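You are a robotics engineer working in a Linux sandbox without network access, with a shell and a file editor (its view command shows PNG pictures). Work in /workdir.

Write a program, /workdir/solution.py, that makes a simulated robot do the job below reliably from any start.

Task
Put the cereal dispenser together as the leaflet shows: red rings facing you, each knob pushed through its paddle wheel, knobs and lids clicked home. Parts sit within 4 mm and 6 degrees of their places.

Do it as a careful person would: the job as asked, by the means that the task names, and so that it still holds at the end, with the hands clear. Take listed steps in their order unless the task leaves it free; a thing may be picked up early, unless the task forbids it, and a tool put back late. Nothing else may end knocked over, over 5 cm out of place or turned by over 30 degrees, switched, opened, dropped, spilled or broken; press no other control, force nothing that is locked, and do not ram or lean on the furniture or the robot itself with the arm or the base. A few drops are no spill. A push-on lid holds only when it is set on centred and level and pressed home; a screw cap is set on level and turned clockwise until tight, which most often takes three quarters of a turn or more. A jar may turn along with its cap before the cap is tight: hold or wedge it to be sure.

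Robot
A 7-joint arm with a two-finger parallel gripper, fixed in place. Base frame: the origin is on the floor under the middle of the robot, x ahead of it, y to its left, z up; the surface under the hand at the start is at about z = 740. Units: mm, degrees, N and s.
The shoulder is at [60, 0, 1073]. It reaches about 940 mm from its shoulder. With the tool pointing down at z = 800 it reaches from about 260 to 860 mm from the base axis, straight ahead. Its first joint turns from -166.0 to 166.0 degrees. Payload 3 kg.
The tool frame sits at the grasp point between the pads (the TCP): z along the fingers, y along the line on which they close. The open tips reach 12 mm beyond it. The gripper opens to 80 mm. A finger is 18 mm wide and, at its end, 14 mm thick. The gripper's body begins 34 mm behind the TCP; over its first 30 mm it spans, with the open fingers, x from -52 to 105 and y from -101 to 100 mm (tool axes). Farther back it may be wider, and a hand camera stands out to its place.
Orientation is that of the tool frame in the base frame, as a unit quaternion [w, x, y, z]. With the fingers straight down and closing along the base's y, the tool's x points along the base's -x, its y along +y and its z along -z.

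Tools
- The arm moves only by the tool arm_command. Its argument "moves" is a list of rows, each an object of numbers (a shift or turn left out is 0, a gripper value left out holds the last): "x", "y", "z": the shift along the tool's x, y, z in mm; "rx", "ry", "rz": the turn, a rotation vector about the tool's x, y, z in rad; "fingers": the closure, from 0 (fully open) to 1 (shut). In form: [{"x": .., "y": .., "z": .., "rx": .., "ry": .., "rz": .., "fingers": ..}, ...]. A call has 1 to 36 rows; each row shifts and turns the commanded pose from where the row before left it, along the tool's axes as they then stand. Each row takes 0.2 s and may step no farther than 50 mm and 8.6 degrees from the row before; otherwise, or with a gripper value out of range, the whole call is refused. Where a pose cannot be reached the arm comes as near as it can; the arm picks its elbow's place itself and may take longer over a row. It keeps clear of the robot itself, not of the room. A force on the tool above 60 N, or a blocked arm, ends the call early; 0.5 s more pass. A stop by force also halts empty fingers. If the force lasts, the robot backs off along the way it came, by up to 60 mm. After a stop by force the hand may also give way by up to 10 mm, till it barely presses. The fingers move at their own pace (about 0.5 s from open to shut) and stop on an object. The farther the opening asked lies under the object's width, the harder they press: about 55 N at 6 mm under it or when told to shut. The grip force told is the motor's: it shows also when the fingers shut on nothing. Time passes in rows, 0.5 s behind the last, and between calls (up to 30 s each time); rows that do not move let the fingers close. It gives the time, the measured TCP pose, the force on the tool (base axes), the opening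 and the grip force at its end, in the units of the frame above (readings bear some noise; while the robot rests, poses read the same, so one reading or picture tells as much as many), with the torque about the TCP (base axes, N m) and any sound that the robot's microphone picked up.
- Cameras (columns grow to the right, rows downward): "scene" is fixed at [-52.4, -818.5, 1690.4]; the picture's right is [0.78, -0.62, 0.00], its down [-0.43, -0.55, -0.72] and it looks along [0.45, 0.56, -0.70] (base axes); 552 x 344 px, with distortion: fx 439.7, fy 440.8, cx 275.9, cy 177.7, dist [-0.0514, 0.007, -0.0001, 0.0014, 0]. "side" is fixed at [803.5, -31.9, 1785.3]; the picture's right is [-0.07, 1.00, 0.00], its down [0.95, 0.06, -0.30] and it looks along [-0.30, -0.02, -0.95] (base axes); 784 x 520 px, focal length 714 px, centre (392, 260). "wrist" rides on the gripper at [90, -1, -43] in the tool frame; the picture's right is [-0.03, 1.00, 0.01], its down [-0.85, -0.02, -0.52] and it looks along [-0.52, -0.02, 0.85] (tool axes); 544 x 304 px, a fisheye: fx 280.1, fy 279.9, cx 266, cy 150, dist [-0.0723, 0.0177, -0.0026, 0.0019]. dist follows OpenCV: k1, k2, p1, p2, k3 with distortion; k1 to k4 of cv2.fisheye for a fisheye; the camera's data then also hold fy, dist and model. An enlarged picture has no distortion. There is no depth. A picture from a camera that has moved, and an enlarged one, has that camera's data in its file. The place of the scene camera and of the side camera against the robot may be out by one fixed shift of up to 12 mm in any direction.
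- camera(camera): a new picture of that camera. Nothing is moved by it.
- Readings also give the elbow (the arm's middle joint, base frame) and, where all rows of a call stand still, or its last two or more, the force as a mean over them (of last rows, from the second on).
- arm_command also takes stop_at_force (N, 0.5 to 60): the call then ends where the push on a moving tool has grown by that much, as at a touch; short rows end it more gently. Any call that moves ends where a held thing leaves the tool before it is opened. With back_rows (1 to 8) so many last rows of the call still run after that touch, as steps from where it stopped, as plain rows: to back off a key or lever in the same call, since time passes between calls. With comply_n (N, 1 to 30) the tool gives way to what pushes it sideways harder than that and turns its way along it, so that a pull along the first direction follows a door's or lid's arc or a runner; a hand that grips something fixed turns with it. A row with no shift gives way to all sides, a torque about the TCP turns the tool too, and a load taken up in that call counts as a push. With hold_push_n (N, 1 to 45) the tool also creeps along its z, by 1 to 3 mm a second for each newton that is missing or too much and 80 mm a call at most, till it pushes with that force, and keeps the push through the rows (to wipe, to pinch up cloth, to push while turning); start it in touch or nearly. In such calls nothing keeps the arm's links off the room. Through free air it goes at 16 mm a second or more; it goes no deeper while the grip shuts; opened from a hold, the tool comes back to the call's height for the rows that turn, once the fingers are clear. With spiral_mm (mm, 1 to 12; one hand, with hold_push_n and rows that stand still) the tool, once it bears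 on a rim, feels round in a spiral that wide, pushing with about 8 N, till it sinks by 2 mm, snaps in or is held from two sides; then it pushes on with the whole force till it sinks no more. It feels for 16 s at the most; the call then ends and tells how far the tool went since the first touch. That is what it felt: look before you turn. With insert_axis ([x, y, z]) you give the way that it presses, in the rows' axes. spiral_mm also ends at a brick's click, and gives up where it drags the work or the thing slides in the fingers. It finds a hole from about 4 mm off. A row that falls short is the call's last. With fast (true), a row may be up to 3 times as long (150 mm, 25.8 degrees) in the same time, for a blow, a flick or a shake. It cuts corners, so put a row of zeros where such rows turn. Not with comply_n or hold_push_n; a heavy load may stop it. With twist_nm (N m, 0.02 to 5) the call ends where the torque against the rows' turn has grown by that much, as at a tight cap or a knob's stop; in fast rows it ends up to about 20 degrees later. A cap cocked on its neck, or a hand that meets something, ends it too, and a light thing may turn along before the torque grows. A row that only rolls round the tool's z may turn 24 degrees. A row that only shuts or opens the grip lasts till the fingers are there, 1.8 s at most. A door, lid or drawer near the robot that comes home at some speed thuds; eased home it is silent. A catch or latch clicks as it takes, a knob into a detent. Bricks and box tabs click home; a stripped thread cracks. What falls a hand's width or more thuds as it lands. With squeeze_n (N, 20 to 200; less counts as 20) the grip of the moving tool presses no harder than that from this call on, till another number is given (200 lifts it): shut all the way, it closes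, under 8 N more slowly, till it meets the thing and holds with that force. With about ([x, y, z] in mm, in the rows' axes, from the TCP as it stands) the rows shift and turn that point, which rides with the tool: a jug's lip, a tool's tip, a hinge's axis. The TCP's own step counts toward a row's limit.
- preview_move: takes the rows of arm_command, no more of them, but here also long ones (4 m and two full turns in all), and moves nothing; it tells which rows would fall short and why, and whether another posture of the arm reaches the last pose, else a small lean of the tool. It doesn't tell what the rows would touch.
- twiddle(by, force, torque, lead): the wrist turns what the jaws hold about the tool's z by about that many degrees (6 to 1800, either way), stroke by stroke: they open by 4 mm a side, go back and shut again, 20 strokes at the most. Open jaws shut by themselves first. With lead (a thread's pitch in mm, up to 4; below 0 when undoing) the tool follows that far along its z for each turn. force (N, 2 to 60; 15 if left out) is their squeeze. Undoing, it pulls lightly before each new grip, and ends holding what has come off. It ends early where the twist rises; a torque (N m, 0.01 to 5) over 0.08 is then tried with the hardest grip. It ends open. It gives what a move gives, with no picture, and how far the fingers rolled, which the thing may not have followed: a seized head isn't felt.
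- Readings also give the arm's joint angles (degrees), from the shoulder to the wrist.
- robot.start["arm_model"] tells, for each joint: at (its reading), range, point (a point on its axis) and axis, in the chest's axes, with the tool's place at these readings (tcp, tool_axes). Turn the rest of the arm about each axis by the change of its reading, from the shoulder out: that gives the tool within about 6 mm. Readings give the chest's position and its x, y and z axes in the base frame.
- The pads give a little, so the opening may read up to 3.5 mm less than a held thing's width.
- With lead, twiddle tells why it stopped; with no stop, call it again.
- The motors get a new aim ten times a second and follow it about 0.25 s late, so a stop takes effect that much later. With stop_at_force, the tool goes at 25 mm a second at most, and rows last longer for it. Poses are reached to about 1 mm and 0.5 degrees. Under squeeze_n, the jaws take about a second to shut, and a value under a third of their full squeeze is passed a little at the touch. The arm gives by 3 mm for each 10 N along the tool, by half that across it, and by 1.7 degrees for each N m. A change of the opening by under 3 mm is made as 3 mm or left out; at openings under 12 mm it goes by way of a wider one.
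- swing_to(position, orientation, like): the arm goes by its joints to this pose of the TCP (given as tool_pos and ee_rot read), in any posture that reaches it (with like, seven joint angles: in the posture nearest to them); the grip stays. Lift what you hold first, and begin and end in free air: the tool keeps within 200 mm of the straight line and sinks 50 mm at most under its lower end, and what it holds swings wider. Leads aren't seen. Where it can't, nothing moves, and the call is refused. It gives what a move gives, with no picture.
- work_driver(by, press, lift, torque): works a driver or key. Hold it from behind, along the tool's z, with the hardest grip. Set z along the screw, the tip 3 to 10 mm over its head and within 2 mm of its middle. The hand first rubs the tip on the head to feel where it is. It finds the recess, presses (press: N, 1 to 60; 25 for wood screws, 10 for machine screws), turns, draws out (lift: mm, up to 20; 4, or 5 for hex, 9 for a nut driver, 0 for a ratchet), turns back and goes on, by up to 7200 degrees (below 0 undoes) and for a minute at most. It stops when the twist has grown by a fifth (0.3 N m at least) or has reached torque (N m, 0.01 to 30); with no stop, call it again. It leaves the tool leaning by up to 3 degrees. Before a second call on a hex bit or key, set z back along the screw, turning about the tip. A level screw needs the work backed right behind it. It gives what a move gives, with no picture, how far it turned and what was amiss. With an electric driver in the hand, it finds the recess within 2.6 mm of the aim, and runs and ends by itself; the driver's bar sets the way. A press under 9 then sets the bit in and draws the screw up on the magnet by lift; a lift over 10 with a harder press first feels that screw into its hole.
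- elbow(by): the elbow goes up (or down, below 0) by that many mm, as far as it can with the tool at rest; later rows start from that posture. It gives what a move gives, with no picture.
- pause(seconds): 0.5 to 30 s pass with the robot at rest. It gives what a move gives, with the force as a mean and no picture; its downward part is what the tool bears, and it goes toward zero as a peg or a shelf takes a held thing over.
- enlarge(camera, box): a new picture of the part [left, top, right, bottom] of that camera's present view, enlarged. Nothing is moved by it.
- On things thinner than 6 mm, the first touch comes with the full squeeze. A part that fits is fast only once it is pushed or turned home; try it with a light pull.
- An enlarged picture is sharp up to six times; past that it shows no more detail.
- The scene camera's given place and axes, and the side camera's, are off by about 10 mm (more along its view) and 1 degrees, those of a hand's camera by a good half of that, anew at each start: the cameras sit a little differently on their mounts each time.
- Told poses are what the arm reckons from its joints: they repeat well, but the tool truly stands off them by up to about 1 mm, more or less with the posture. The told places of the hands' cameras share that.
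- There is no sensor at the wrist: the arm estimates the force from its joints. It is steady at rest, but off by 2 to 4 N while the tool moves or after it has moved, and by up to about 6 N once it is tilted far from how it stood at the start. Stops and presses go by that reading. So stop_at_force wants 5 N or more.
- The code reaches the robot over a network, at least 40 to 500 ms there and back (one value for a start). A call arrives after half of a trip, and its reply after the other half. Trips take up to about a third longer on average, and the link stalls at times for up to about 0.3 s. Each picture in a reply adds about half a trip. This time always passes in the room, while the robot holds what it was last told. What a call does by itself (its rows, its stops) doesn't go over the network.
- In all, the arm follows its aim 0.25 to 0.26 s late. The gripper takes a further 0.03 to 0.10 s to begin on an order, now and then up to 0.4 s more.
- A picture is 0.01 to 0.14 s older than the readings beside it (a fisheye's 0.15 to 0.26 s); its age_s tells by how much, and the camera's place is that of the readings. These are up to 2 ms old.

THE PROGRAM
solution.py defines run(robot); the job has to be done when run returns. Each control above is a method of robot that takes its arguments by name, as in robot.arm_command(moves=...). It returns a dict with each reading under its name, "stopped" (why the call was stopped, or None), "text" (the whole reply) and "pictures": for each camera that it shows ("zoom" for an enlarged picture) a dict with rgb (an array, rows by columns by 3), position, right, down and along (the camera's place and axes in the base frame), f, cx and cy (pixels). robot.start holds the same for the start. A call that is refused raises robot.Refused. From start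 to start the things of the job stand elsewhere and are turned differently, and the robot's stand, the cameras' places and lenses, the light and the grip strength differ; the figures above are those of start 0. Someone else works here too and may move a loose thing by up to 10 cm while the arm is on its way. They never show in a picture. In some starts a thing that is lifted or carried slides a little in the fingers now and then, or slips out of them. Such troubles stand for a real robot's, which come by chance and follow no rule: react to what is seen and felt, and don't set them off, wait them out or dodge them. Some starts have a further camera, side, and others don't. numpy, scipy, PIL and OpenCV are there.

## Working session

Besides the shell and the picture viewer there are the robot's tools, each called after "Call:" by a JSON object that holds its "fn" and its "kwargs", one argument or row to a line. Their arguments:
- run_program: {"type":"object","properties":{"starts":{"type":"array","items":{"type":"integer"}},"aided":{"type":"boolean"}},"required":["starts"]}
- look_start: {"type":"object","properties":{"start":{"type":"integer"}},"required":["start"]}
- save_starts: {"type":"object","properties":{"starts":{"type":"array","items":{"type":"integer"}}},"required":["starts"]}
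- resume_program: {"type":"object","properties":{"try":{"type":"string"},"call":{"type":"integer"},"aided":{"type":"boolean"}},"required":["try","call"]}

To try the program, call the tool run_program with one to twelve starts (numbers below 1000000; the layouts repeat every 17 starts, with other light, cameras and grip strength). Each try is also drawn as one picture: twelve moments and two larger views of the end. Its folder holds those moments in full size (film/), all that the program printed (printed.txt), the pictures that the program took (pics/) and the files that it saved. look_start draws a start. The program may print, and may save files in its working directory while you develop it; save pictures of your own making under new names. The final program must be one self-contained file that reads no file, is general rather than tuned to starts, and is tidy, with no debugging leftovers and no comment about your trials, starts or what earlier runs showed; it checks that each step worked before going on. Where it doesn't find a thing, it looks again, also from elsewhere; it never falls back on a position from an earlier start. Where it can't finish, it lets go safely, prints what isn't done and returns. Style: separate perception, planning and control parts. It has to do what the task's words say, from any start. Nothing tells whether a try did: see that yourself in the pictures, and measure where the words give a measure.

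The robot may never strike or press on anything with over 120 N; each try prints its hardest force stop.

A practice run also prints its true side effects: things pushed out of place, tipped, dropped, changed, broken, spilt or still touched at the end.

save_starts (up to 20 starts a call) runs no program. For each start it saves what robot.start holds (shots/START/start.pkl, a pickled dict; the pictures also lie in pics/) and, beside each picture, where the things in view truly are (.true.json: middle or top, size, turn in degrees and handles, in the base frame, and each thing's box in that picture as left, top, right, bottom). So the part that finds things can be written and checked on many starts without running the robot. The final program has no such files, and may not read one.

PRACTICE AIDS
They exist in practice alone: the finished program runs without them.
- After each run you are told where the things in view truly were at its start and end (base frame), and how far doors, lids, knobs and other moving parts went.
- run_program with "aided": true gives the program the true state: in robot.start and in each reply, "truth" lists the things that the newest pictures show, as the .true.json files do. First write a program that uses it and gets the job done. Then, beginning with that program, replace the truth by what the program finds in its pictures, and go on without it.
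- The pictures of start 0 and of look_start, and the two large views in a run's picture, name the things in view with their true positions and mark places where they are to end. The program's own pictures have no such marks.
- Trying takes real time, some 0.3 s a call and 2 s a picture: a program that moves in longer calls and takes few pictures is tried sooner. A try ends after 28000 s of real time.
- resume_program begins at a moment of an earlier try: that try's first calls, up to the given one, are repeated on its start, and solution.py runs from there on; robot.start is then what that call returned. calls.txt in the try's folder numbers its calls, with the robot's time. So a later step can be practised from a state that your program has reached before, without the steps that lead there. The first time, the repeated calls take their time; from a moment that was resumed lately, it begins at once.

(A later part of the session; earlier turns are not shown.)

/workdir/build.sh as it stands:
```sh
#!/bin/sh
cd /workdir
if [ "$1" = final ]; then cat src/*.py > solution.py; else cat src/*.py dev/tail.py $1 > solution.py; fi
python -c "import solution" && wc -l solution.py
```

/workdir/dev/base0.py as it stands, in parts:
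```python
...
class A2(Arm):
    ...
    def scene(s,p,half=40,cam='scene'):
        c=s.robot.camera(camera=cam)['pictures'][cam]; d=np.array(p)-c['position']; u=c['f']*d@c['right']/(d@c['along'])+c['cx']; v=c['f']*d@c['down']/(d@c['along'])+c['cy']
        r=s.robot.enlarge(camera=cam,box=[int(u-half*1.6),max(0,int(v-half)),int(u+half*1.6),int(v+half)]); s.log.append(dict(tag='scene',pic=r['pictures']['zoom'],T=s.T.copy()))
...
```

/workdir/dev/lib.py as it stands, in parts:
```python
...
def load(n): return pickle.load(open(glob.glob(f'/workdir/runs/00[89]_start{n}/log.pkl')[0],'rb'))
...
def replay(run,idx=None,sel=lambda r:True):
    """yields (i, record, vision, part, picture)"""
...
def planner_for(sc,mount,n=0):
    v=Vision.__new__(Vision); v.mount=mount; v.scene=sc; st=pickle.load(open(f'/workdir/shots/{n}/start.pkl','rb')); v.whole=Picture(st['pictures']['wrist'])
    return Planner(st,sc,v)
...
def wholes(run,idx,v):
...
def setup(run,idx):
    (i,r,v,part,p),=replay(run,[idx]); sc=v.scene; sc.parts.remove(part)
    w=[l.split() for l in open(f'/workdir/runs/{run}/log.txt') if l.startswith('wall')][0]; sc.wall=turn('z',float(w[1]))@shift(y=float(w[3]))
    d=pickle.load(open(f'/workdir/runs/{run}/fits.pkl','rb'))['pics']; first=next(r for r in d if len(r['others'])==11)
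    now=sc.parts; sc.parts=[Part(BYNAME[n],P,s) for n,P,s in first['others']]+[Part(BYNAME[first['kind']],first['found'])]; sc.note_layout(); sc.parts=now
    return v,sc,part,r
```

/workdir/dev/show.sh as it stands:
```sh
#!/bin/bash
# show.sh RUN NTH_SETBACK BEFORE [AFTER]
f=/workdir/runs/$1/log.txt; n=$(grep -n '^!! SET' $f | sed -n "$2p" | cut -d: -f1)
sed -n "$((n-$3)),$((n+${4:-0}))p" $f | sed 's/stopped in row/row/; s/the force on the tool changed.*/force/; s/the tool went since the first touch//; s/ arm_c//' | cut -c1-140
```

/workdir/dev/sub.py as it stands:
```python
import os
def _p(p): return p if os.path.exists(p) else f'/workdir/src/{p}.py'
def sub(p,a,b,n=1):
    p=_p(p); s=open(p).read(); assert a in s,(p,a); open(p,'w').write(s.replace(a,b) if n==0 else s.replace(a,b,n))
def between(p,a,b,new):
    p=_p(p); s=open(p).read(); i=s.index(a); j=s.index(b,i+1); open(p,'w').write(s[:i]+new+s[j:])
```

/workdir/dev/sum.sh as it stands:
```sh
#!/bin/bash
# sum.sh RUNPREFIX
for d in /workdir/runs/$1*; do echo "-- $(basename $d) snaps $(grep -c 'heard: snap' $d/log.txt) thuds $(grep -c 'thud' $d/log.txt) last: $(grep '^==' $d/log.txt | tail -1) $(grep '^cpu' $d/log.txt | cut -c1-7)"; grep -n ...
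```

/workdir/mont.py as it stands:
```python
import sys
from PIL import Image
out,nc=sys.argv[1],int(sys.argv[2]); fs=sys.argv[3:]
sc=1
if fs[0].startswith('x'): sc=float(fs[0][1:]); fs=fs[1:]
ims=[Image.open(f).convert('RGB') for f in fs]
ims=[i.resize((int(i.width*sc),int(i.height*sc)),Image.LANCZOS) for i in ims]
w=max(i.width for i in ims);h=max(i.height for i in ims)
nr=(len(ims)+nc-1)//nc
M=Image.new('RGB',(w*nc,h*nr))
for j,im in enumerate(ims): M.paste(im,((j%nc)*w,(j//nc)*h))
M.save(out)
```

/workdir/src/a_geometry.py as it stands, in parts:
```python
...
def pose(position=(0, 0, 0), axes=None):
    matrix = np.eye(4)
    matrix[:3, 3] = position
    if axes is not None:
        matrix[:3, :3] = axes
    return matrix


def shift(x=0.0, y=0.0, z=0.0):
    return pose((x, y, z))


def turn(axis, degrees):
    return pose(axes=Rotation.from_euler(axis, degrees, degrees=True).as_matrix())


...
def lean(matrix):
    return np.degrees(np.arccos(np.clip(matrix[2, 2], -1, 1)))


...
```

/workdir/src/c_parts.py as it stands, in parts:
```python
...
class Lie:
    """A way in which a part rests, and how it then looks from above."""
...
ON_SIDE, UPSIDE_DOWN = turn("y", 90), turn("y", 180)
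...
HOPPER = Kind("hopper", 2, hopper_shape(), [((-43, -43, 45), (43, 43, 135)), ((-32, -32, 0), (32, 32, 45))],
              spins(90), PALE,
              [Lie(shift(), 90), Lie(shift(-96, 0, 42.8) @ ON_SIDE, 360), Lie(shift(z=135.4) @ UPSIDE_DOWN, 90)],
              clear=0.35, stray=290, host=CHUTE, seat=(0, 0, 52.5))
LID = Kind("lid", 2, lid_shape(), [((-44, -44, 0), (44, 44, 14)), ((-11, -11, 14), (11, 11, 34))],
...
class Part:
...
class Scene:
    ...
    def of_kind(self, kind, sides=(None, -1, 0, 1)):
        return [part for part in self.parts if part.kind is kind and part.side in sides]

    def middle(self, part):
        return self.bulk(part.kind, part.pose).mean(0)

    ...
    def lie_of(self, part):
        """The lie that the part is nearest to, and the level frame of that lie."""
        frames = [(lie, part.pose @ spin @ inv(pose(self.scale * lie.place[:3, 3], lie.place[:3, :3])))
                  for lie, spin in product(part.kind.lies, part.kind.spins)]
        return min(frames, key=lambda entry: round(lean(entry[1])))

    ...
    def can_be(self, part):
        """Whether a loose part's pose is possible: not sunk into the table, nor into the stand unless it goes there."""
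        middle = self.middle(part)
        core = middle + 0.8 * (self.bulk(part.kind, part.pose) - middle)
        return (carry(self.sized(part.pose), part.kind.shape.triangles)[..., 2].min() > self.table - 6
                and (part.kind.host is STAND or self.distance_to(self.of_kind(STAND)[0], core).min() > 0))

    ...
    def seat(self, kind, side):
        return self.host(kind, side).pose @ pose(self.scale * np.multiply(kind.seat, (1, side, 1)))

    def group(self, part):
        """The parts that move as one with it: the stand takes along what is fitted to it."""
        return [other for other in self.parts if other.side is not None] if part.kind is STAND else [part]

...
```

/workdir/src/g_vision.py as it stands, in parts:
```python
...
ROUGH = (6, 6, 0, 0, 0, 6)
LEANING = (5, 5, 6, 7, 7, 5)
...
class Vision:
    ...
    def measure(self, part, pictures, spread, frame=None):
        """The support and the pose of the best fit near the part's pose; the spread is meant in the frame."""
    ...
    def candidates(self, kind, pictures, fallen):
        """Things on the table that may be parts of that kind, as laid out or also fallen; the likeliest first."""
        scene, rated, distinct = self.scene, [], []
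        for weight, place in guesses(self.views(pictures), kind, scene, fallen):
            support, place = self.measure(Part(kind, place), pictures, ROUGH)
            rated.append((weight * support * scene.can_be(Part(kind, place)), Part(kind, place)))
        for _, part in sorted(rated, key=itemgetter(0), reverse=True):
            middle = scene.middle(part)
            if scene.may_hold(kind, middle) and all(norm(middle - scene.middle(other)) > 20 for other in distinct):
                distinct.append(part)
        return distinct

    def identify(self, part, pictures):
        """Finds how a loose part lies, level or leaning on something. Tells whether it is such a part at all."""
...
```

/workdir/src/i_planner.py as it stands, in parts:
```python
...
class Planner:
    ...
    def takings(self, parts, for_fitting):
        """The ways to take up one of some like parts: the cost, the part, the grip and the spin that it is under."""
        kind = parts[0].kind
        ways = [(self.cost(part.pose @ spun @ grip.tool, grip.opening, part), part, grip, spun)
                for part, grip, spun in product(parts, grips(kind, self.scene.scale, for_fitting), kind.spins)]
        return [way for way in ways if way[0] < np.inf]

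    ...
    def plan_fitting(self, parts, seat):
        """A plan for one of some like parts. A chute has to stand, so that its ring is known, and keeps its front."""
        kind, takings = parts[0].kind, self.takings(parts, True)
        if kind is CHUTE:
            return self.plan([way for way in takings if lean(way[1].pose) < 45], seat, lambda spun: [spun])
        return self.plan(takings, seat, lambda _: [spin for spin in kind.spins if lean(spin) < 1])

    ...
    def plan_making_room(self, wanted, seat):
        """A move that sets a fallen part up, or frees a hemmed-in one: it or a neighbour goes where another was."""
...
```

```bash
cd /workdir && cat dev/resume.py; cat > /tmp/e.py <<'E'
exec(open('/workdir/dev/sub.py').read())
sub('c_parts','''              [Lie(shift(), 90), Lie(shift(-96, 0, 42.8) @ ON_SIDE, 360), Lie(shift(z=135.4) @ UPSIDE_DOWN, 90)],
''','''              [Lie(shift(), 90), Lie(shift(-96, 0, 42.8) @ ON_SIDE, 360), Lie(shift(z=135.4) @ UPSIDE_DOWN, 90),
               *(Lie(shift(-96, 0, 58.5) @ turn("x", roll) @ ON_SIDE, 360, steady=False) for roll in (30, 60))],
''')
sub('g_vision','''            support, place = self.measure(Part(kind, place), pictures, ROUGH)
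            rated.append((weight * support * scene.can_be(Part(kind, place)), Part(kind, place)))
''','''            support, place = self.measure(Part(kind, place), pictures, ROUGH)
            if fallen:
                support = max(support, self.measure(Part(kind, place), pictures, LEANING)[0] - 0.05)
            rated.append((weight * support * scene.can_be(Part(kind, place)), Part(kind, place)))
''')
E
python /tmp/e.py
```

```text
# resume.py RUN OVERLAY_INDEX -> /tmp/x.py preloading the scene known at that picture (for resume_program)
exec(open('/workdir/dev/lib.py').read())
run,idx=sys.argv[1],int(sys.argv[2]); d=pickle.load(open(f'/workdir/runs/{run}/fits.pkl','rb'))['pics']
parts=lambda r:[(n,P.tolist(),s) for n,P,s in r['others']]+[(r['kind'],r['found'].tolist(),0 if r['kind']=='stand' else None)]
first=next(r for r in d if len(r['others'])==11); r=d[idx]
w=[l.split() for l in open(f'/workdir/runs/{run}/log.txt') if l.startswith('wall')][0]
st=pickle.load(open('/workdir/shots/0/start.pkl','rb'))
open('/tmp/x.py','w').write(f'''
_ji=Job.__init__
def _j(self,robot):
    robot.start=dict(robot.start,pictures=robot.camera(camera="wrist")["pictures"]); robot.start.setdefault("arm_model",{st["arm_model"]!r})
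    _ji(self,robot); sc=self.scene; K={{k.name:k for k in KINDS}}
    sc.scale={r["scale"]}; sc.table={r["table"]}; self.vision.mount=np.array({r["mount"].tolist()}); sc.wall=turn("z",{w[1]})@shift(y={w[3]})
    sc.parts=[Part(K[n],np.array(P),s) for n,P,s in {parts(first)}]; sc.note_layout()
    sc.parts=[Part(K[n],np.array(P),s) for n,P,s in {parts(r)}]; self.stand=sc.of_kind(STAND)[0]
Job.__init__=_j
''')
```

```bash
cd /workdir && python dev/resume.py 073_start243 77 && ./build.sh /tmp/x.py && sed -n '376,382p' runs/073_start243/calls.txt
```

```text
2117 solution.py
376 647.1 s arm_command
377 648.5 s arm_command
378 650.6 s arm_command
379 651.9 s arm_command
380 653.2 s arm_command
381 654.2 s arm_command
382 655.6 s arm_command
```

Call:
{"fn": "resume_program", "kwargs": {
  "try": "073_start243",
  "call": 381
}}

```text
start 243: the program ran to its end; ended at 1268 s after 303 calls; force stops 0; side effects: none; picture: runs/074_start243/film.png
truly, at the start (base frame, mm): dispenser stand middle [624.0, 184.0, 798.0], turned -90.0 degrees; crumb tray middle [369.0, 113.0, 747.0], turned -76.0 degrees; chute middle [304.0, 290.0, 769.0], turned -50.0 degrees; paddle wheel middle [408.0, 449.0, 769.0], turned 81.0 degrees; clear hopper middle [525.0, 412.0, 809.0], turned -94.0 degrees; chute middle [274.0, 451.0, 769.0], turned -58.0 degrees; paddle wheel middle [395.0, 366.0, 769.0], turned 81.0 degrees; clear hopper middle [648.0, 411.0, 809.0], turned 4.0 degrees; wing knob middle [374.0, -68.0, 746.0], turned -106.0 degrees; square lid middle [662.0, -55.0, 756.0], turned -162.0 degrees; wing knob middle [468.0, -211.0, 746.0], turned -79.0 degrees; square lid middle [623.0, -204.0, 756.0], turned -174.0 degrees; wheel rest middle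 [402.0, 408.0, 745.0], turned -99.0 degrees
truly, at the end (base frame, mm): dispenser stand middle [625.0, 183.0, 798.0], turned -90.0 degrees; crumb tray middle [613.0, 182.0, 764.0], turned -90.0 degrees; chute middle [628.0, 124.0, 869.0], turned -90.0 degrees; paddle wheel middle [627.0, 243.0, 887.0], turned 90.0 degrees; clear hopper middle [627.0, 242.0, 964.0], turned 0.0 degrees; chute middle [627.0, 243.0, 869.0], turned -90.0 degrees; paddle wheel middle [628.0, 124.0, 886.0], turned 90.0 degrees; clear hopper middle [627.0, 124.0, 964.0], turned -90.0 degrees; wing knob middle [608.0, 124.0, 887.0], turned -90.0 degrees; square lid middle [627.0, 124.0, 1045.0], turned -90.0 degrees; wing knob middle [608.0, 243.0, 887.0], turned -90.0 degrees; square lid middle [627.0, 242.0, 1045.0], turned -91.0 degrees
Setback: the hopper does not go into its seat.
The dispenser is put together.
```

```bash
cd /workdir && dev/sum.sh 074; dev/show.sh 074_start243 1 42 14 | cut -c1-130
```

```text
-- 074_start243 snaps 2 thuds 0 last: == lid -1 cpu 118
130:fit_hopper/lower the hopper does not go into its seat
  126 t885 fetch/pick  [403.8, 213.9, 797.6] F [-2.1, 0.8, -2.3] w 3.3  
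  127 t886 pick/back_off  [403.8, 213.9, 842.6] F [-1.9, 0.9, -4.5] w 3.0  
  128 t891 bring/travel  [403.4, 213.6, 1112.9] F [-1.1, 1.4, -4.6] w 3.3  
  129 t899 travel/swing swing  [639.6, 354.9, 1113.2] F [0.9, 0.3, -2.1] w 3.3  
  130 t901 bring/travel stop12 [639.2, 354.5, 1080.9] F [-0.1, -0.6, -1.1] w 3.3  
    o21 chute sup 0.69 [ 0.4  0.4  0.4  0.   0.  -0.1] at [628.2 241.5 838.8] -0.8
    o22 hopper* sup 0.39 [-0.3  0.  -0.3  0.1  0.2  0.1] at [627.7 311.2 948.9] 178.8
    o23 hopper* sup 0.49 [-2.1 -0.1  2.5 -0.1  1.1  0.1] at [627. 311. 947.] 178.9
  134 t907 lower/creep stop8 [639.8, 284.7, 1079.7] F [-0.4, -0.3, -1.5] w 3.3  
  135 t909 hold_at/creep stop8 [640.1, 284.8, 1041.7] F [-0.6, -1.0, -1.0] w 3.3  
    o24 hopper* sup 0.32 [-0.7  0.5  0.   0.4 -1.3 -0.4] at [625.4 241.8 910.3] 179.6
    o25 hopper* sup 0.39 [-3.7  0.6 -6.3  0.6 -0.9 -0.6] at [626.  242.3 917.1] 179.7
  138 t912 hold_at/creep stop8 [640.6, 284.4, 1041.2] F [-1.0, -0.7, -0.7] w 3.3  
  139 t913 lower/set_in  [641.0, 285.8, 1039.0] F [-1.3, -0.6, -1.1] w 3.3  
  140 t915 lower/set_in stop12 comp3 [641.0, 286.0, 1035.9] F [-0.3, 0.0, 0.4] w 3.3  row 5: force
  141 t932 lower/set_in hold12 spir4 [637.2, 281.9, 1032.9] F [2.3, -2.8, 5.7] w 3.3  : [-3.5, -4.3, -2.7]
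  142 t934 lower/set_in pause  [637.1, 282.2, 1032.9] F [2.1, -2.6, 5.8] w 3.3  
    o26 hopper* sup 0.35 [ 0.   0.2  0.4 -0.6 -0.5  0.3] at [620.6 236.8 902.1] 179.3
    o27 hopper* sup 0.50 [-2.  -0.1 -5.7 -0.6 -1.   0.2] at [620.3 237.1 908.6] 179.4
  144 t936 fit_hopper/lower  [635.0, 283.7, 1037.9] F [0.1, -1.0, -4.2] w 3.3  
  145 t937 hold_at/creep stop8 [638.8, 287.4, 1038.2] F [-1.1, -2.1, -2.4] w 3.3  
    o28 hopper* sup 0.43 [ 0.2 -0.4  0.4  0.4  0.  -0. ] at [624.7 246.3 905.5] 178.8
    o29 hopper* sup 0.42 [-1.5 -0.5 -5.2  0.4 -0.6 -0.2] at [624.  246.4 911.5] 179.0
  148 t940 hold_at/creep stop8 [638.8, 287.3, 1039.1] F [-0.7, -0.6, -2.4] w 3.3  
  149 t941 lower/set_in  [639.8, 285.4, 1036.2] F [-0.5, -0.8, -1.9] w 3.3  
  150 t942 lower/set_in stop12 comp3 [640.8, 285.4, 1035.6] F [-0.1, -0.7, -1.3] w 3.3  row 5: force
  151 t960 lower/set_in hold12 spir4 [637.0, 278.1, 1032.6] F [4.4, 0.9, 4.5] w 3.3  : [-4.0, -7.7, -2.6]
  152 t961 lower/set_in pause  [636.9, 278.2, 1032.6] F [4.3, 1.0, 4.3] w 3.3  
    o30 hopper* sup 0.37 [-0.6 -0.2  0.9 -0.1  0.9  0.3] at [622.7 234.3 900.3] 178.8
    o31 hopper* sup 0.43 [-1.8 -0.3  1.  -0.2  1.6  0.1] at [623.3 234.2 900.6] 179.1
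  154 t963 fit_hopper/lower  [635.2, 278.5, 1037.8] F [0.0, 0.0, -3.0] w 3.3  
  155 t964 hold_at/creep stop8 [641.9, 285.2, 1043.6] F [-0.3, -0.9, -2.0] w 3.3  
    o32 hopper* sup 0.35 [-0.4  0.1 -0.   0.1  0.2 -0.2] at [628.5 241.9 910.4] 179.0
    o33 hopper* sup 0.42 [-1.3  0.1 -0.6  0.1  0.7 -0.3] at [629.1 242.  911.1] 179.1
  158 t968 hold_at/creep stop8 [641.9, 284.9, 1043.3] F [-0.5, -0.9, -2.2] w 3.3  
  159 t969 lower/set_in  [641.9, 285.0, 1041.3] F [-0.2, -1.5, -1.6] w 3.3  
  160 t971 lower/set_in stop12 comp3 [642.4, 285.8, 1034.7] F [0.2, -0.6, 0.7] w 3.3  row 6: force
  161 t988 lower/set_in hold12 spir4 [638.3, 280.1, 1032.4] F [3.6, -3.3, 6.6] w 3.3  : [-4.3, -5.9, -1.9]
  162 t989 lower/set_in pause  [638.7, 280.4, 1032.3] F [3.4, -2.4, 6.2] w 3.3  
    o34 hopper* sup 0.49 [-0.5  0.2 -0.  -0.5 -0.3 -0.1] at [623.2 235.1 900.7] 177.6
    o35 hopper* sup 0.51 [-1.1  0.1 -7.4 -0.4 -2.6 -0.3] at [620.3 235.7 908.3] 177.7
  164 t992 fit_hopper/lower  [636.9, 282.2, 1039.2] F [-0.9, -0.7, -3.2] w 3.3  
!! SETBACK fit_hopper/lower the hopper does not go into its seat
  165 t993 empty_hand/back_off  [637.2, 280.9, 1083.3] F [-1.0, 0.6, -2.5] w 3.3  
  166 t996 hover/travel  [638.5, 280.4, 1184.6] F [-0.9, -0.5, -2.5] w 3.3  
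  167 t1004 travel/swing swing  [403.3, 214.8, 1188.1] F [-1.8, 1.9, -3.7] w 3.3  
  168 t1018 hover/travel stop12 [403.0, 214.8, 858.1] F [-0.9, 1.0, -2.2] w 3.0  
    o36 hopper* sup 0.51 [ 0.1 -0.3  0.2  0.3 -0.   0.3] at [406.5 354.  841.9] -105.9
    o37 hopper* sup 0.52 [-1.2 -0.1 -1.2  0.6  0.7  0.4] at [406.7 352.5 842.9] -153.9
  171 t1022 put_down/creep stop8 [403.5, 212.8, 830.5] F [-2.3, 2.1, -2.3] w 3.3  
  172 t1026 empty_hand/put_down stop10 [404.4, 213.2, 797.9] F [-1.0, 1.8, -0.5] w 3.3  row 12: force
  173 t1027 put_down/release  [404.1, 213.4, 796.7] F [-1.8, 1.8, -1.8] w 17.2  
  174 t1028 put_down/back_off  [414.6, 178.0, 812.5] F [-2.3, 2.8, -1.8] w 17.2  
  175 t1031 empty_hand  [414.0, 181.7, 998.7] F [-0.6, 1.7, -2.9] w 17.2  
  176 t1033 take_stock/find_stand_again  [414.1, 181.7, 998.6] F [-0.5, 1.7, -2.8] w 79.9  
  177 t1035 travel/swing swing  [477.7, 159.0, 1106.6] F [-1.4, 0.8, -1.5] w 79.9  
    o38 stand sup 0.35 [-0.5  0.6  0.   0.   0.  -0. ] at [623.3 182.3 739.1] -0.3
```

```bash
cd /workdir && grep -n "id hopper\|^==\|put_down/release\|fetch/pick  \|rearrange\|poke" runs/074_start243/log.txt | cut -c1-120 | head -30; cd runs/074_start243;  python /workdir/mont.py /tmp/m.png 4 x0.7 o022.jpg o024.jpg o025.jpg o027.jpg o028.jpg o030.jpg o032.jpg o034.jpg
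```

```text
9:   id hopper True lie 0 lean 0 floor 0
23:   id hopper False lie 3 lean 0 floor 0
50:   id hopper True lie 1 lean 0 floor 1
51:== hopper -1
79:== hopper 1
139:  173 t1027 put_down/release arm_c  [404.1, 213.4, 796.7] F [-1.8, 1.8, -1.8] w 17.2  
161:   id hopper True lie 1 lean 0 floor 1
162:== hopper 1
191:== lid 1
222:== lid -1
```

View /tmp/m.png

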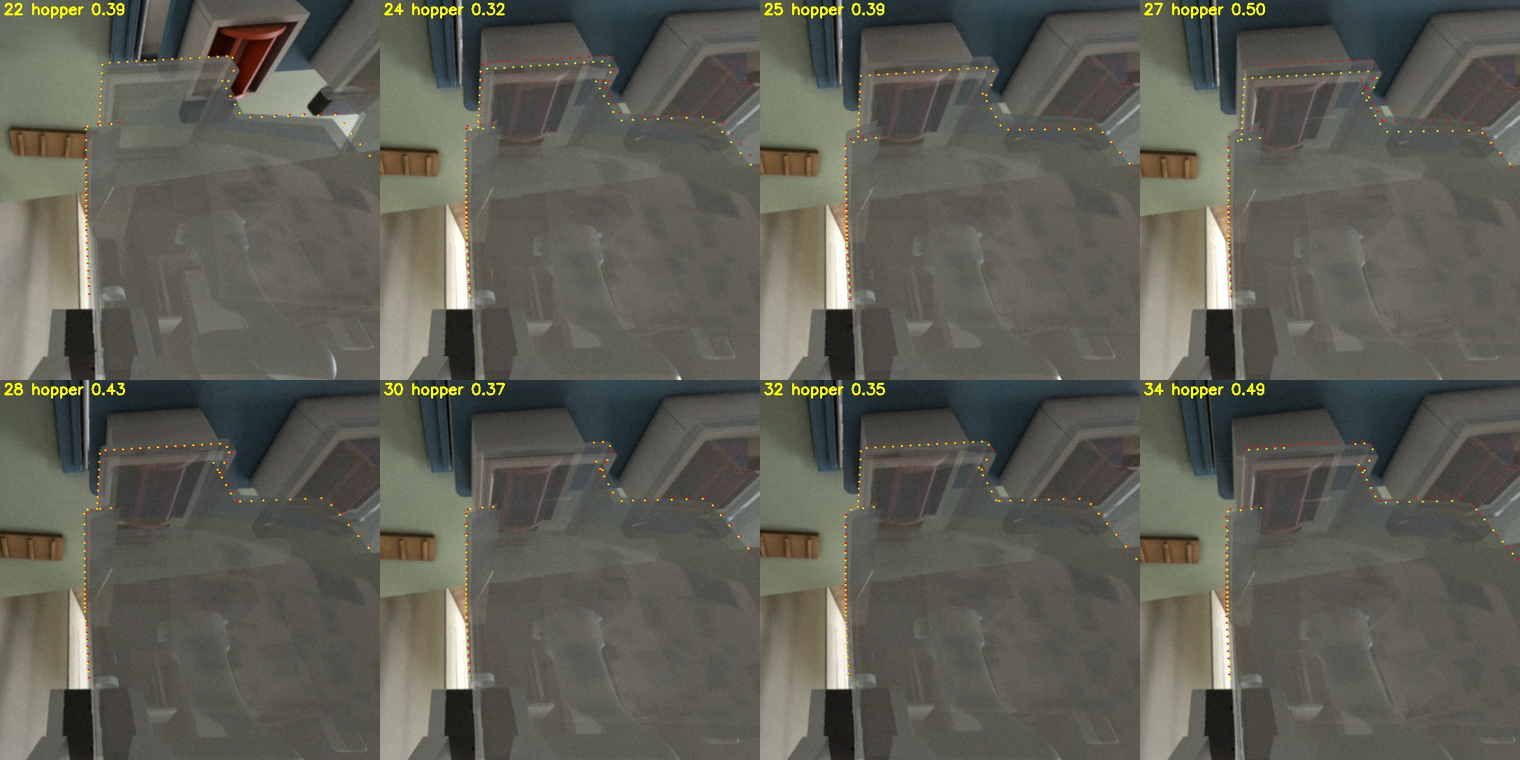

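```bash
cd /workdir && cat > /tmp/t3.py <<'E'
exec(open('/workdir/dev/lib.py').read())
run='073_start243'
v,sc,part,r=setup(run,88)
for idx in ([466,471,476,481,485,488,491,495,501,506],):
    pics=wholes(run,idx,v)
    t=time.time(); c=v.candidates(HOPPER,pics,True)[:3]; print('time',time.time()-t)
    for p in c: print(sc.middle(p),HOPPER.lies.index(sc.lie_of(p)[0]))
p=c[0]; cl=[p for _,_,_,_,p in replay(run,[81,82])]
print(v.identify(p,cl),sc.middle(p)); sc.parts.append(p)
pl=planner_for(sc,v.mount); loose=sc.of_kind(HOPPER)
plan=pl.plan_fitting(loose,sc.seat(HOPPER,-1)); print('first',plan and (sc.middle(plan[0]),(plan[0].pose@plan[1].tool)[:3,2:].T))
other=[q for q in loose if q is not p][0]; other.pose,other.side=sc.seat(HOPPER,-1),-1
plan=pl.plan_fitting([p],sc.seat(HOPPER,1)); print('second',plan)
print(len(pl.takings([p],False)))
m=pl.plan_making_room(p,sc.seat(HOPPER,1)); print(m and ((m[0][0].pose@m[0][1].tool)[:3,1:].T,m[1][:3,3],lean(m[1])))
E
python /tmp/t3.py
```

```text
time 66.28045129776001
[552.87 346.02 800.54] 4
[ 273.67 -155.89  811.63] 2
[ 312.33 -386.25  784.04] 1
True [551.96 345.36 799.4 ]
first (array([651.39, 412.54, 809.02]), array([[ -0.  ,   0.  ,  -1.  ],
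       [608.13, 407.89, 862.25]]))
second None
6
(array([[  0.76,   0.6 ,  -0.24],
       [  0.01,  -0.38,  -0.93],
       [522.98, 384.61, 805.8 ]]), array([438.79, 464.98, 784.04]), np.float64(89.99999999999999))
```

```bash
cd /workdir && python - <<'E'
import json,glob,numpy as np
for f in sorted(glob.glob('runs/072_start246/pics/*.json')):
    n=int(f.split('/')[-1][:3])
    if 135<n<215:
        d=json.load(open(f)); print(f.split('/')[-1],np.round(d['position']),np.round(d['along'],2))
E
sed -n '135,185p' runs/072_start246/calls.txt | awk '{printf "%s:%s:%s ", $1,$2,substr($4,1,5)}'; echo; grep -n "== crumb" -A22 runs/073_start246/log.txt | cut -c1-150
```

```text
138_zoom.json [ 292.  -16. 1080.] [ 0.46  0.07 -0.88]
142_zoom.json [ 272.  223. 1080.] [ 0.33 -0.38 -0.86]
145_zoom.json [ 313.   64. 1080.] [ 0.24  0.03 -0.97]
150_zoom.json [278. 143. 879.] [ 0.57  0.   -0.82]
155_zoom.json [255. 134. 833.] [ 0.57  0.   -0.82]
164_wrist.json [ 334.  162. 1150.] [ 0.55  0.18 -0.82]
165_zoom.json [ 334.  162. 1150.] [ 0.55  0.18 -0.82]
169_zoom.json [ 516.  553. 1104.] [ 0.63 -0.03 -0.77]
172_zoom.json [ 614.  403. 1103.] [ 0.4   0.38 -0.83]
177_zoom.json [ 337.  636. 1104.] [ 0.53 -0.02 -0.85]
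181_zoom.json [ 435.  474. 1104.] [ 0.26  0.44 -0.86]
186_zoom.json [  62.  524. 1199.] [ 0.52  0.23 -0.82]
191_zoom.json [ 276.  465. 1080.] [ 0.15  0.48 -0.86]
196_zoom.json [  91.  458. 1080.] [ 0.51 -0.01 -0.86]
199_zoom.json [ 202.  281. 1080.] [ 0.18  0.48 -0.86]
203_zoom.json [ 215.  548. 1080.] [ 0.5  -0.06 -0.86]
208_zoom.json [ 308.  361. 1080.] [ 0.23  0.45 -0.86]
211_zoom.json [ 228.  482. 1080.] [ 0.5  -0.1  -0.86]
214_zoom.json [ 303.  286. 1080.] [ 0.27  0.43 -0.86]
135:243.2:swing 136:244.5:pause 137:244.7:camer 138:246.6:enlar 139:250.6:swing 140:251.8:pause 141:252.1:enlar 142:254.5:swing 143:255.8:pause 144:256.0:enlar 145:260.3:swing 146:263.8:arm_c 147:265.0:pause 148:265.2:enlar 149:266.7:arm_c 150:269.1:swing 151:270.4:pause 152:270.6:enlar 153:275.0:swing 154:278.4:arm_c 155:279.6:pause 156:279.8:enlar 157:281.3:arm_c 158:283.7:swing 159:285.0:arm_c 160:286.2:pause 161:286.4:enlar 162:290.5:arm_c 163:293.3:swing 164:294.6:pause 165:294.8:enlar 166:297.6:swing 167:298.8:pause 168:299.1:enlar 169:304.8:swing 170:305.8:arm_c 171:307.0:pause 172:307.2:enlar 173:308.4:arm_c 174:311.1:swing 175:312.3:pause 176:312.5:enlar 177:317.5:swing 178:318.7:pause 179:318.9:enlar 180:321.8:swing 181:323.0:pause 182:323.3:enlar 183:328.0:swing 184:329.3:pause 185:329.5:enlar 
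71:== crumb tray 0
72-  121 t216 fetch/pick arm_c  [378.1, 88.3, 1003.2] F [1.9, -0.8, -1.4] w 80.0  
73-  122 t219 travel/swing swing  [370.5, 153.6, 831.6] F [0.4, -0.9, 1.1] w 80.0  
74-    o22 crumb tray sup 0.26 [-0.4  0.  -0.7  0.   0.  -0.1] at [380.  252.2 732. ] 4.1
75-  126 t222 fetch/pick arm_c  [370.6, 153.5, 831.9] F [0.2, -1.1, 1.2] w 22.9  
76-  127 t225 pick/creep arm_c stop8 [347.2, 144.7, 786.1] F [2.4, -0.6, 0.5] w 22.9  
77-    o23 crumb tray sup 0.27 [-0.   0.1 -0.   0.   0.  -0.2] at [380.  252.3 731.9] 3.9
78-  130 t231 fetch/pick arm_c stop8 [347.4, 144.5, 748.1] F [1.5, -0.4, -0.8] w 22.9  stopped in row 14: the force on the tool changed by as much as 
79-  131 t232 fetch/pick arm_c  [347.2, 144.5, 748.4] F [2.3, -0.2, -1.7] w 2.9  
80-  132 t233 pick/back_off arm_c  [346.3, 143.5, 792.9] F [1.2, -2.5, -2.2] w 2.9  
81-  133 t235 travel/swing swing  [412.4, 100.8, 896.7] F [1.0, -0.2, -1.4] w 2.9  
82-    o24 stand sup 0.38 [0.6 0.1 0.5 0.  0.  0.1] at [564.6 233.4 733. ] 9.6
83-  136 t240 fit_tray/creep arm_c stop8 [410.2, 99.9, 826.8] F [0.5, -0.2, -2.0] w 2.9  
84-  137 t244 fit_tray/creep arm_c stop8 [479.4, 111.9, 826.1] F [0.6, -0.7, -2.5] w 2.9  
85-  138 t245 fit_tray/set_in arm_c  [479.5, 111.9, 824.9] F [0.9, -1.1, -2.4] w 2.9  
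86-  139 t250 fit_tray/set_in arm_c stop12 comp3 [480.5, 112.3, 767.6] F [3.4, -1.4, 6.3] w 2.9  
87-  140 t251 fit_tray/release arm_c  [480.6, 112.0, 767.3] F [2.1, -1.0, 0.6] w 22.9  
88-  141 t252 install/fit_tray arm_c  [465.1, 109.4, 794.8] F [-0.1, -2.9, -0.2] w 22.9  
89-  142 t254 install/fit_tray arm_c  [465.2, 109.7, 794.4] F [0.6, -2.8, -0.1] w 80.0  
90-  143 t255 install/fit_tray arm_c  [417.6, 208.5, 793.9] F [-0.3, -1.6, -1.3] w 80.0 q3=-20 
91-  144 t257 fit_tray/creep arm_c stop8 [417.3, 208.8, 768.8] F [2.0, -1.9, -0.7] w 80.0 q3=-16 
92-  145 t262 install/fit_tray arm_c stop7 [482.6, 219.4, 767.8] F [1.1, -1.1, 0.1] w 80.0 q3=-15 stopped in row 18: the force on the tool changed by 
93-  146 t263 install/fit_tray arm_c  [457.8, 216.1, 788.4] F [2.5, -0.5, 0.6] w 80.0 q3=-18 
```

```bash
cd /workdir && sed -n '119,136p' runs/072_start246/calls.txt | awk '{printf "%s:%s:%s ", $1,$2,substr($4,1,5)}'; echo; sed -n '119,136p' runs/073_start246/calls.txt | awk '{printf "%s:%s:%s ", $1,$2,substr($4,1,5)}'; echo; grep -h "above 60\|over 60\|force limit\|exceed" runs/0[5-7]*/log.txt | cut -c1-170 | head; grep -ho "stopped in row [0-9]*: [a-z ]*" runs/0[5-7]*/log.txt | sed 's/row [0-9]*//' | sort | uniq -c | sort -rn | head
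```

```text
119:214.9:pause 120:215.1:enlar 121:219.9:arm_c 122:222.4:swing 123:223.7:pause 124:223.9:enlar 125:224.3:previ 126:225.6:arm_c 127:228.6:arm_c 128:229.8:pause 129:230.1:enlar 130:234.0:arm_c 131:234.8:arm_c 132:236.7:arm_c 133:240.2:arm_c 134:241.5:arm_c 135:243.2:swing 136:244.5:pause 
119:211.8:pause 120:212.0:enlar 121:216.3:arm_c 122:218.8:swing 123:220.3:pause 124:220.5:enlar 125:220.9:previ 126:222.2:arm_c 127:225.2:arm_c 128:226.4:pause 129:226.6:enlar 130:230.6:arm_c 131:231.8:arm_c 132:233.3:arm_c 133:234.9:swing 134:236.1:pause 135:236.3:enlar 136:240.2:arm_c 
    637 stopped in : the force on the tool changed by as much as was asked
     43 stopped in : the held thing left the tool
     23 stopped in : it sank and bears again
      1 stopped in : the force on the tool passed its limit at 
```

```bash
cd /workdir; grep -l "passed its limit" runs/*/log.txt | head -20; grep -h -B2 -A2 "passed its limit" runs/0[3-7]*/log.txt | cut -c1-160 | head -50
```

```text
runs/017_start0/log.txt
runs/020_start2/log.txt
runs/020_start3/log.txt
runs/031_start13/log.txt
runs/040_start124/log.txt
runs/058_start177/log.txt
  232 t365 hold_at/creep arm_c stop8 [592.2, 22.7, 950.2] F [-0.5, -0.5, 1.1] w 46.4 
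  233 t368 lower/set_in arm_c stop12 comp3 [592.7, 22.8, 907.0] F [-1.6, -0.4, 2.4] w 46.4 
  234 t369 fit_wheel/release arm_c  [592.2, 22.8, 907.2] F [-0.4, 0.3, 1.1] w 57.3 stops so far: 1, the hardest at 60 N | stopped in row 1: the force on the too
  235 t370 install/back_off arm_c  [592.1, 22.9, 947.2] F [-0.9, -1.4, 0.1] w 51.5 stops so far: 1, the hardest at 60 N
  236 t371 travel/swing swing  [593.4, 22.3, 992.3] F [-0.6, -0.4, 0.0] w 51.5 stops so far: 1, the hardest at 60 N
--
    o65 wing knob sup 0.75 [ 0.  -0.3 -0.1  0.   0.  -0.1] at [345.5 -59.5 747.1] -15.8
  330 t567 fetch/pick arm_c stop8 [348.2, -60.4, 750.4] F [0.4, -2.0, -1.1] w 54.9  
  331 t568 fetch/pick arm_c  [347.7, -60.3, 751.4] F [1.5, -1.6, 1.8] w 43.7  stopped in row 1: the force on the tool passed its limit at 125 N (the read
  332 t570 pick/back_off arm_c  [347.4, -60.1, 795.4] F [2.0, -2.6, -0.9] w 53.3  
  333 t572 bring/travel arm_c  [372.2, -64.8, 886.2] F [0.8, -0.3, -0.3] w 53.3  
--
  140 t280 install/fit_tray arm_c  [588.6, 145.2, 800.2] F [-1.8, -0.2, -0.7] w 80.0 q3=-25 
  141 t282 fit_tray/creep arm_c stop8 [588.9, 144.8, 774.4] F [-2.1, 1.0, -0.6] w 80.0 q3=-24 
  142 t287 install/fit_tray arm_c stop7 [656.7, 123.7, 773.9] F [-1.2, -0.2, 0.7] w 80.0 q3=-17 stopped in row 18: the force on the tool passed its limit at 60 
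  143 t288 install/fit_tray arm_c  [627.2, 133.4, 798.6] F [-0.9, -0.4, -0.1] w 80.0 q3=-20 
  144 t290 install/back_off arm_c  [614.4, 137.2, 835.6] F [-1.2, -0.1, 0.0] w 80.0 q3=-23 
```

```bash
cd /workdir && python - <<'E'
import re,glob
# tray picks in the logged runs: height of the TCP over the tray's fitted bottom, whether touched, force after shutting
rows=[]
for f in sorted(glob.glob('runs/0[67]*/log.txt')):
    L=open(f).read().split('\n')
    for i,l in enumerate(L[:-2]):
        if 'crumb tray sup' in l and 'fetch/pick arm_c stop8' in L[i+1]:
            z0=float(re.search(r'at \[(.*?)\]',l).group(1).split()[2])
            g=lambda s:[eval('['+x+']') for x in re.findall(r'\[(.*?)\]',s)[:2]]
            (p,F),(p2,F2)=g(L[i+1]),g(L[i+2]); Fb=g(L[i-1])[1] if 'creep' in L[i-1] else [0,0,0]
            rows.append((f[5:17],round(p[2]-z0,1),'stopped' in L[i+1],round(F[2]-Fb[2],1),F2,round(p2[2]-p[2],1)))
print(len(rows),sum(r[2] for r in rows))
for r in rows:
    if r[2] or r[3]>3 or max(map(abs,r[4]))>5: print(*r)
E
```

```text
62 9
061_start195 16.0 False 3.4 [0.8, -1.1, 2.2] 0.1
062_start195 16.8 False -0.8 [-2.1, -0.6, 7.6] 0.0
063_start209 16.5 False -0.5 [-2.8, 0.5, 10.8] 0.1
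063_start211 16.0 True -0.3 [-1.6, -0.6, 0.5] -0.2
067_start210 8.6 False 4.6 [2.8, -0.8, 3.0] 0.0
068_start221 14.6 True 0.6 [0.1, 1.3, 0.4] 0.1
068_start223 16.6 True 1.3 [0.0, -0.5, 0.8] 0.1
068_start224 15.6 False 4.5 [-1.3, 1.7, 6.7] 0.0
068_start228 16.2 False 3.3 [-2.0, 1.4, 4.2] 0.0
068_start229 15.9 True -0.7 [-1.4, -1.5, 1.1] 0.0
068_start232 14.7 False 0.0 [-3.0, 1.5, 7.8] -0.3
071_start235 15.3 False 3.7 [-0.7, 2.7, 7.7] 0.1
071_start235 15.6 False 3.7 [-1.0, 1.1, 4.8] 0.3
071_start236 14.6 False 3.1 [-0.1, -1.1, 3.2] 0.1
071_start239 15.4 False 3.3 [0.5, 0.7, 5.8] 0.1
071_start240 16.8 True 0.4 [-0.5, -1.0, -0.8] 0.1
071_start241 15.6 True -0.7 [1.8, -0.1, -0.2] 0.2
073_start243 16.6 True 2.0 [-2.0, 0.3, 7.6] 0.1
073_start246 16.2 True -1.3 [2.3, -0.2, -1.7] 0.3
073_start253 14.7 False 3.6 [-1.5, 0.6, 3.5] 0.0
073_start254 15.9 True 2.8 [0.7, 0.1, -0.6] 0.4
```

```bash
cd /workdir; grep -l squeeze_n old/*/*.py runs/*/solution.py 2>/dev/null | head -3; for d in old/src_*; do echo -n "$d: "; grep -h -A2 "kind is TRAY:" $d/*.py | grep "grip(" | cut -c1-130 | head -1; echo; done | grep grip | uniq -f1 | head -12
```

```text
runs/017_start0/solution.py
runs/017_start12/solution.py
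runs/042_start124/solution.py
old/src_018:         return [grip((x, y, 18.5), 0, pitch, 2.7)
old/src_026:         fitting = [grip((x, y, 18.5), 0, pitch, 2.7, play=20)
old/src_057:         ways = [grip((x, y, (15.8 + abs(pitch) / 11) / scale), 0, pitch, 2.7, play=20)
old/src_065:         ways = [grip((x, y, (14.5 + abs(pitch) / 11) / scale), 0, pitch, 2.7, play=20)
```

```bash
cd /workdir && python - <<'E'
import re,glob
import numpy as np
# tray picks: TCP height over the tray's bottom against the opening after the lift (prying shows as a wider opening)
rows=[]
for f in sorted(glob.glob('runs/0[2-7]*/log.txt')):
    L=open(f).read().split('\n')
    for i,l in enumerate(L[:-5]):
        if 'crumb tray sup' in l and 'pick arm_c stop8' in L[i+1] and 'back_off' in L[i+3]:
            try:
                z0=float(re.search(r'at \[(.*?)\]',l).group(1).split()[2])
                g=lambda s:[eval('['+x+']') for x in re.findall(r'\[(.*?)\]',s)[:2]]
                w=lambda s:float(re.search(r' w ([\d.]+)',s).group(1))
                rows.append((round(g(L[i+2])[0][2]-z0,1),w(L[i+2]),w(L[i+3]),w(L[i+4]),f[5:17]))
            except Exception: pass
print(len(rows))
for lo in np.arange(13,21,1.):
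    s=[r for r in rows if lo<=r[0]<lo+1]
    if s: print(lo,len(s),'opening after lift',np.percentile([max(r[2:4]) for r in s],[50,90,100]))
print([r for r in rows if max(r[2:4])>3.6][:14])
E
```

```text
185
14.0 9 opening after lift [2.7  2.94 3.1 ]
15.0 42 opening after lift [2.6 3.1 5.2]
16.0 40 opening after lift [2.7 3.1 4.9]
17.0 26 opening after lift [2.55 2.9  3.1 ]
18.0 22 opening after lift [2.55 2.8  3.1 ]
19.0 30 opening after lift [2.8  3.12 4.5 ]
20.0 15 opening after lift [2.9  3.94 4.5 ]
[(19.9, 3.1, 4.5, 0.0, '056_start161'), (19.4, 3.1, 4.5, 0.0, '056_start161'), (19.3, 3.1, 4.2, 0.0, '056_start161'), (20.5, 3.1, 4.5, 0.0, '056_start161'), (20.2, 3.1, 4.5, 0.0, '056_start161'), (16.8, 2.8, 4.9, 0.0, '063_start210'), (15.6, 2.8, 3.8, 5.2, '063_start210'), (15.7, 2.8, 4.2, 0.0, '067_start210'), (8.6, 2.8, 3.8, 4.5, '067_start210')]
```

```bash
cd /workdir && grep -n "squeeze_n" runs/017_start0/solution.py runs/042_start124/solution.py | cut -c1-220; head -30 runs/042_start124/printed.txt | cut -c1-200; for r in runs/*_start161 runs/*_start210; do echo == $r; grep -A4 "crumb tray sup.*" $r/log.txt | grep -B1 -A3 "pick arm_c stop8" | cut -c1-110 | head -12; done
```

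```text
runs/017_start0/solution.py:1344:        arm.set_fingers(60,squeeze_n=200); self.travel(shift(z=40)@part.pose@g.tool); self.sight(part,FINE)
runs/017_start0/solution.py:1346:        arm.set_fingers(0,squeeze_n=sq); sc.held=part; sc.in_hand=H=inv(arm.pose)@part.pose; o=[]
runs/042_start124/solution.py:1882:    for lift, opt in ((0, {}), (0, {}), (0, dict(stop_at_force=10)), (2, dict(stop_at_force=10)), (2, dict(stop_at_force=10)), (-4, dict(squeeze_n=60))):
[348.3, -60.4, 750.4] 54.9
[348.3, -60.4, 750.4] [347.7, -60.2, 751.4] [1.5, -1.6, 1.8] 43.7 21.2 stopped in row 1: the force on the tool passed its limit at 125 N (the readings are from after the stop); the commanded pose is n
    [0.9, -1.4, -0.3] 53.3 0.0
[347.8, -60.3, 750.5] [347.8, -60.4, 750.4] [0.9, -1.4, -0.3] 43.7 20.8 None
    [1.0, -1.4, -0.3] 43.7 20.8
[347.8, -60.4, 750.5] [347.8, -60.4, 750.5] [0.9, -1.4, -0.1] 43.7 20.9 None
    [0.9, -1.4, -0.3] 43.7 21.2
[347.8, -60.1, 752.5] [347.8, -60.2, 752.4] [1.0, -1.2, -1.0] 43.7 21.4 None
    [1.0, -1.2, -1.0] 43.7 20.9
[347.7, -60.4, 754.4] [347.8, -60.4, 754.4] [1.7, -1.3, -0.4] 43.7 21.4 None
    [1.6, -1.2, -0.4] 43.7 20.9
[347.9, -60.4, 751.0] [347.9, -60.4, 751.0] [1.0, -2.1, 1.6] 43.7 21.4 None
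    [0.9, -1.9, 1.7] 43.7 21.0
== runs/056_start161
    o23 crumb tray sup 0.40 [-1.2  0.1  0.9  0.   0.  -0.1] at [381.6 251.7 733.2] -176.1
  128 t209 fetch/pick arm_c stop8 [348.8, 144.0, 753.0] F [-1.5, -1.2, 1.9] w 22.8  
  129 t210 fetch/pick arm_c  [348.7, 144.0, 753.1] F [-3.3, -3.5, 8.9] w 3.1  
  130 t211 pick/back_off arm_c  [348.6, 143.4, 798.3] F [-0.8, -0.7, -1.7] w 4.5  
  131 t213 travel/swing swing  [413.6, 100.6, 904.1] F [0.4, -1.0, 0.4] w 0.0  stopped: the held thing left th
--
    o76 crumb tray sup 0.46 [-1.  -0.3  1.   0.   0.  -0.1] at [397.  242.  733.8] 19.2
  316 t511 fetch/pick arm_c stop8 [393.4, 129.0, 753.0] F [-0.3, -1.0, 3.4] w 23.4  
  317 t512 fetch/pick arm_c  [393.6, 129.0, 753.2] F [0.4, -1.4, 4.3] w 3.1  
  318 t513 pick/back_off arm_c  [393.1, 128.5, 798.1] F [-0.5, -1.0, -0.9] w 4.5  
  319 t515 travel/swing swing  [413.9, 100.5, 903.9] F [-0.3, -2.3, 2.3] w 0.0  stopped: the held thing left t
--
== runs/057_start161
    o23 crumb tray sup 0.39 [ 0.9 -0.2  1.3  0.   0.  -0.2] at [381.4 251.6 733.7] 3.8
  128 t212 fetch/pick arm_c stop8 [347.9, 143.9, 749.4] F [0.8, -1.3, 2.3] w 22.8  
  129 t213 fetch/pick arm_c  [347.8, 143.9, 749.4] F [0.6, -1.0, 2.0] w 3.1  
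  130 t215 pick/back_off arm_c  [348.3, 144.0, 794.1] F [0.3, -0.7, -1.5] w 3.1  
  131 t217 travel/swing swing  [413.6, 101.2, 897.8] F [-1.2, -0.2, -2.1] w 3.1  
== runs/063_start210
    o23 crumb tray sup 0.43 [-0.2 -0.1  0.4  0.   0.   0. ] at [520.5  11.8 735.1] 18.1
  132 t214 fetch/pick arm_c stop8 [514.9, -86.9, 751.8] F [2.5, 0.3, -2.3] w 23.1  
  133 t215 fetch/pick arm_c  [514.9, -87.0, 751.9] F [2.5, 0.5, -1.6] w 2.8  
  134 t217 pick/back_off arm_c  [514.6, -86.6, 796.3] F [0.2, 2.2, -6.4] w 4.9  
  135 t219 travel/swing swing  [522.7, -71.6, 902.1] F [0.3, 0.1, -2.2] w 0.0  stopped: the held thing left th
--
    o50 crumb tray sup 0.40 [-0.4 -0.2  0.1  0.   0.  -0.2] at [515.5  12.  735. ] 1.7
  235 t375 fetch/pick arm_c stop8 [482.5, -81.4, 750.6] F [0.6, 1.6, -1.6] w 22.8  
  236 t376 fetch/pick arm_c  [482.4, -81.9, 750.6] F [-0.7, 2.3, -0.1] w 2.8  
  237 t378 pick/back_off arm_c  [482.3, -81.7, 794.7] F [1.9, -0.1, -6.4] w 3.8  
  238 t379 travel/swing swing  [522.5, -71.9, 901.3] F [1.3, -0.4, -6.7] w 5.2  
== runs/067_start210
    o26 crumb tray sup 0.40 [-0.5 -0.   0.6  0.  -0.   0.3] at [621.1  11.9 748.2] 10.8
  98 t567 fetch/pick arm_c stop8 [600.3, -84.2, 763.7] F [0.5, 1.2, 1.0] w 22.8  
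  99 t568 fetch/pick arm_c  [600.2, -84.0, 763.9] F [1.1, 1.0, 0.2] w 2.8  
  100 t570 pick/back_off arm_c  [600.1, -84.9, 808.2] F [-0.2, -1.5, -4.9] w 4.2  
  101 t572 fit_tray/travel arm_c  [600.7, -84.6, 898.8] F [0.1, 0.4, -3.6] w 0.0  stopped in row 4: the held t
--
    o53 crumb tray sup 0.34 [ 0.1 -1.8 -0.4  0.  -0.   0.1] at [544.5 -22.5 742.8] 27.0
  201 t736 fetch/pick arm_c stop8 [470.6, 44.7, 751.4] F [2.2, -0.3, 2.4] w 23.1  
  202 t737 fetch/pick arm_c  [470.9, 44.5, 751.4] F [2.8, -0.8, 3.0] w 2.8  
  203 t739 pick/back_off arm_c  [470.4, 44.9, 794.4] F [0.3, -0.1, -5.6] w 3.8  
  204 t740 fit_tray/travel arm_c  [469.9, 45.3, 854.1] F [0.8, 1.1, -5.0] w 4.5  
```

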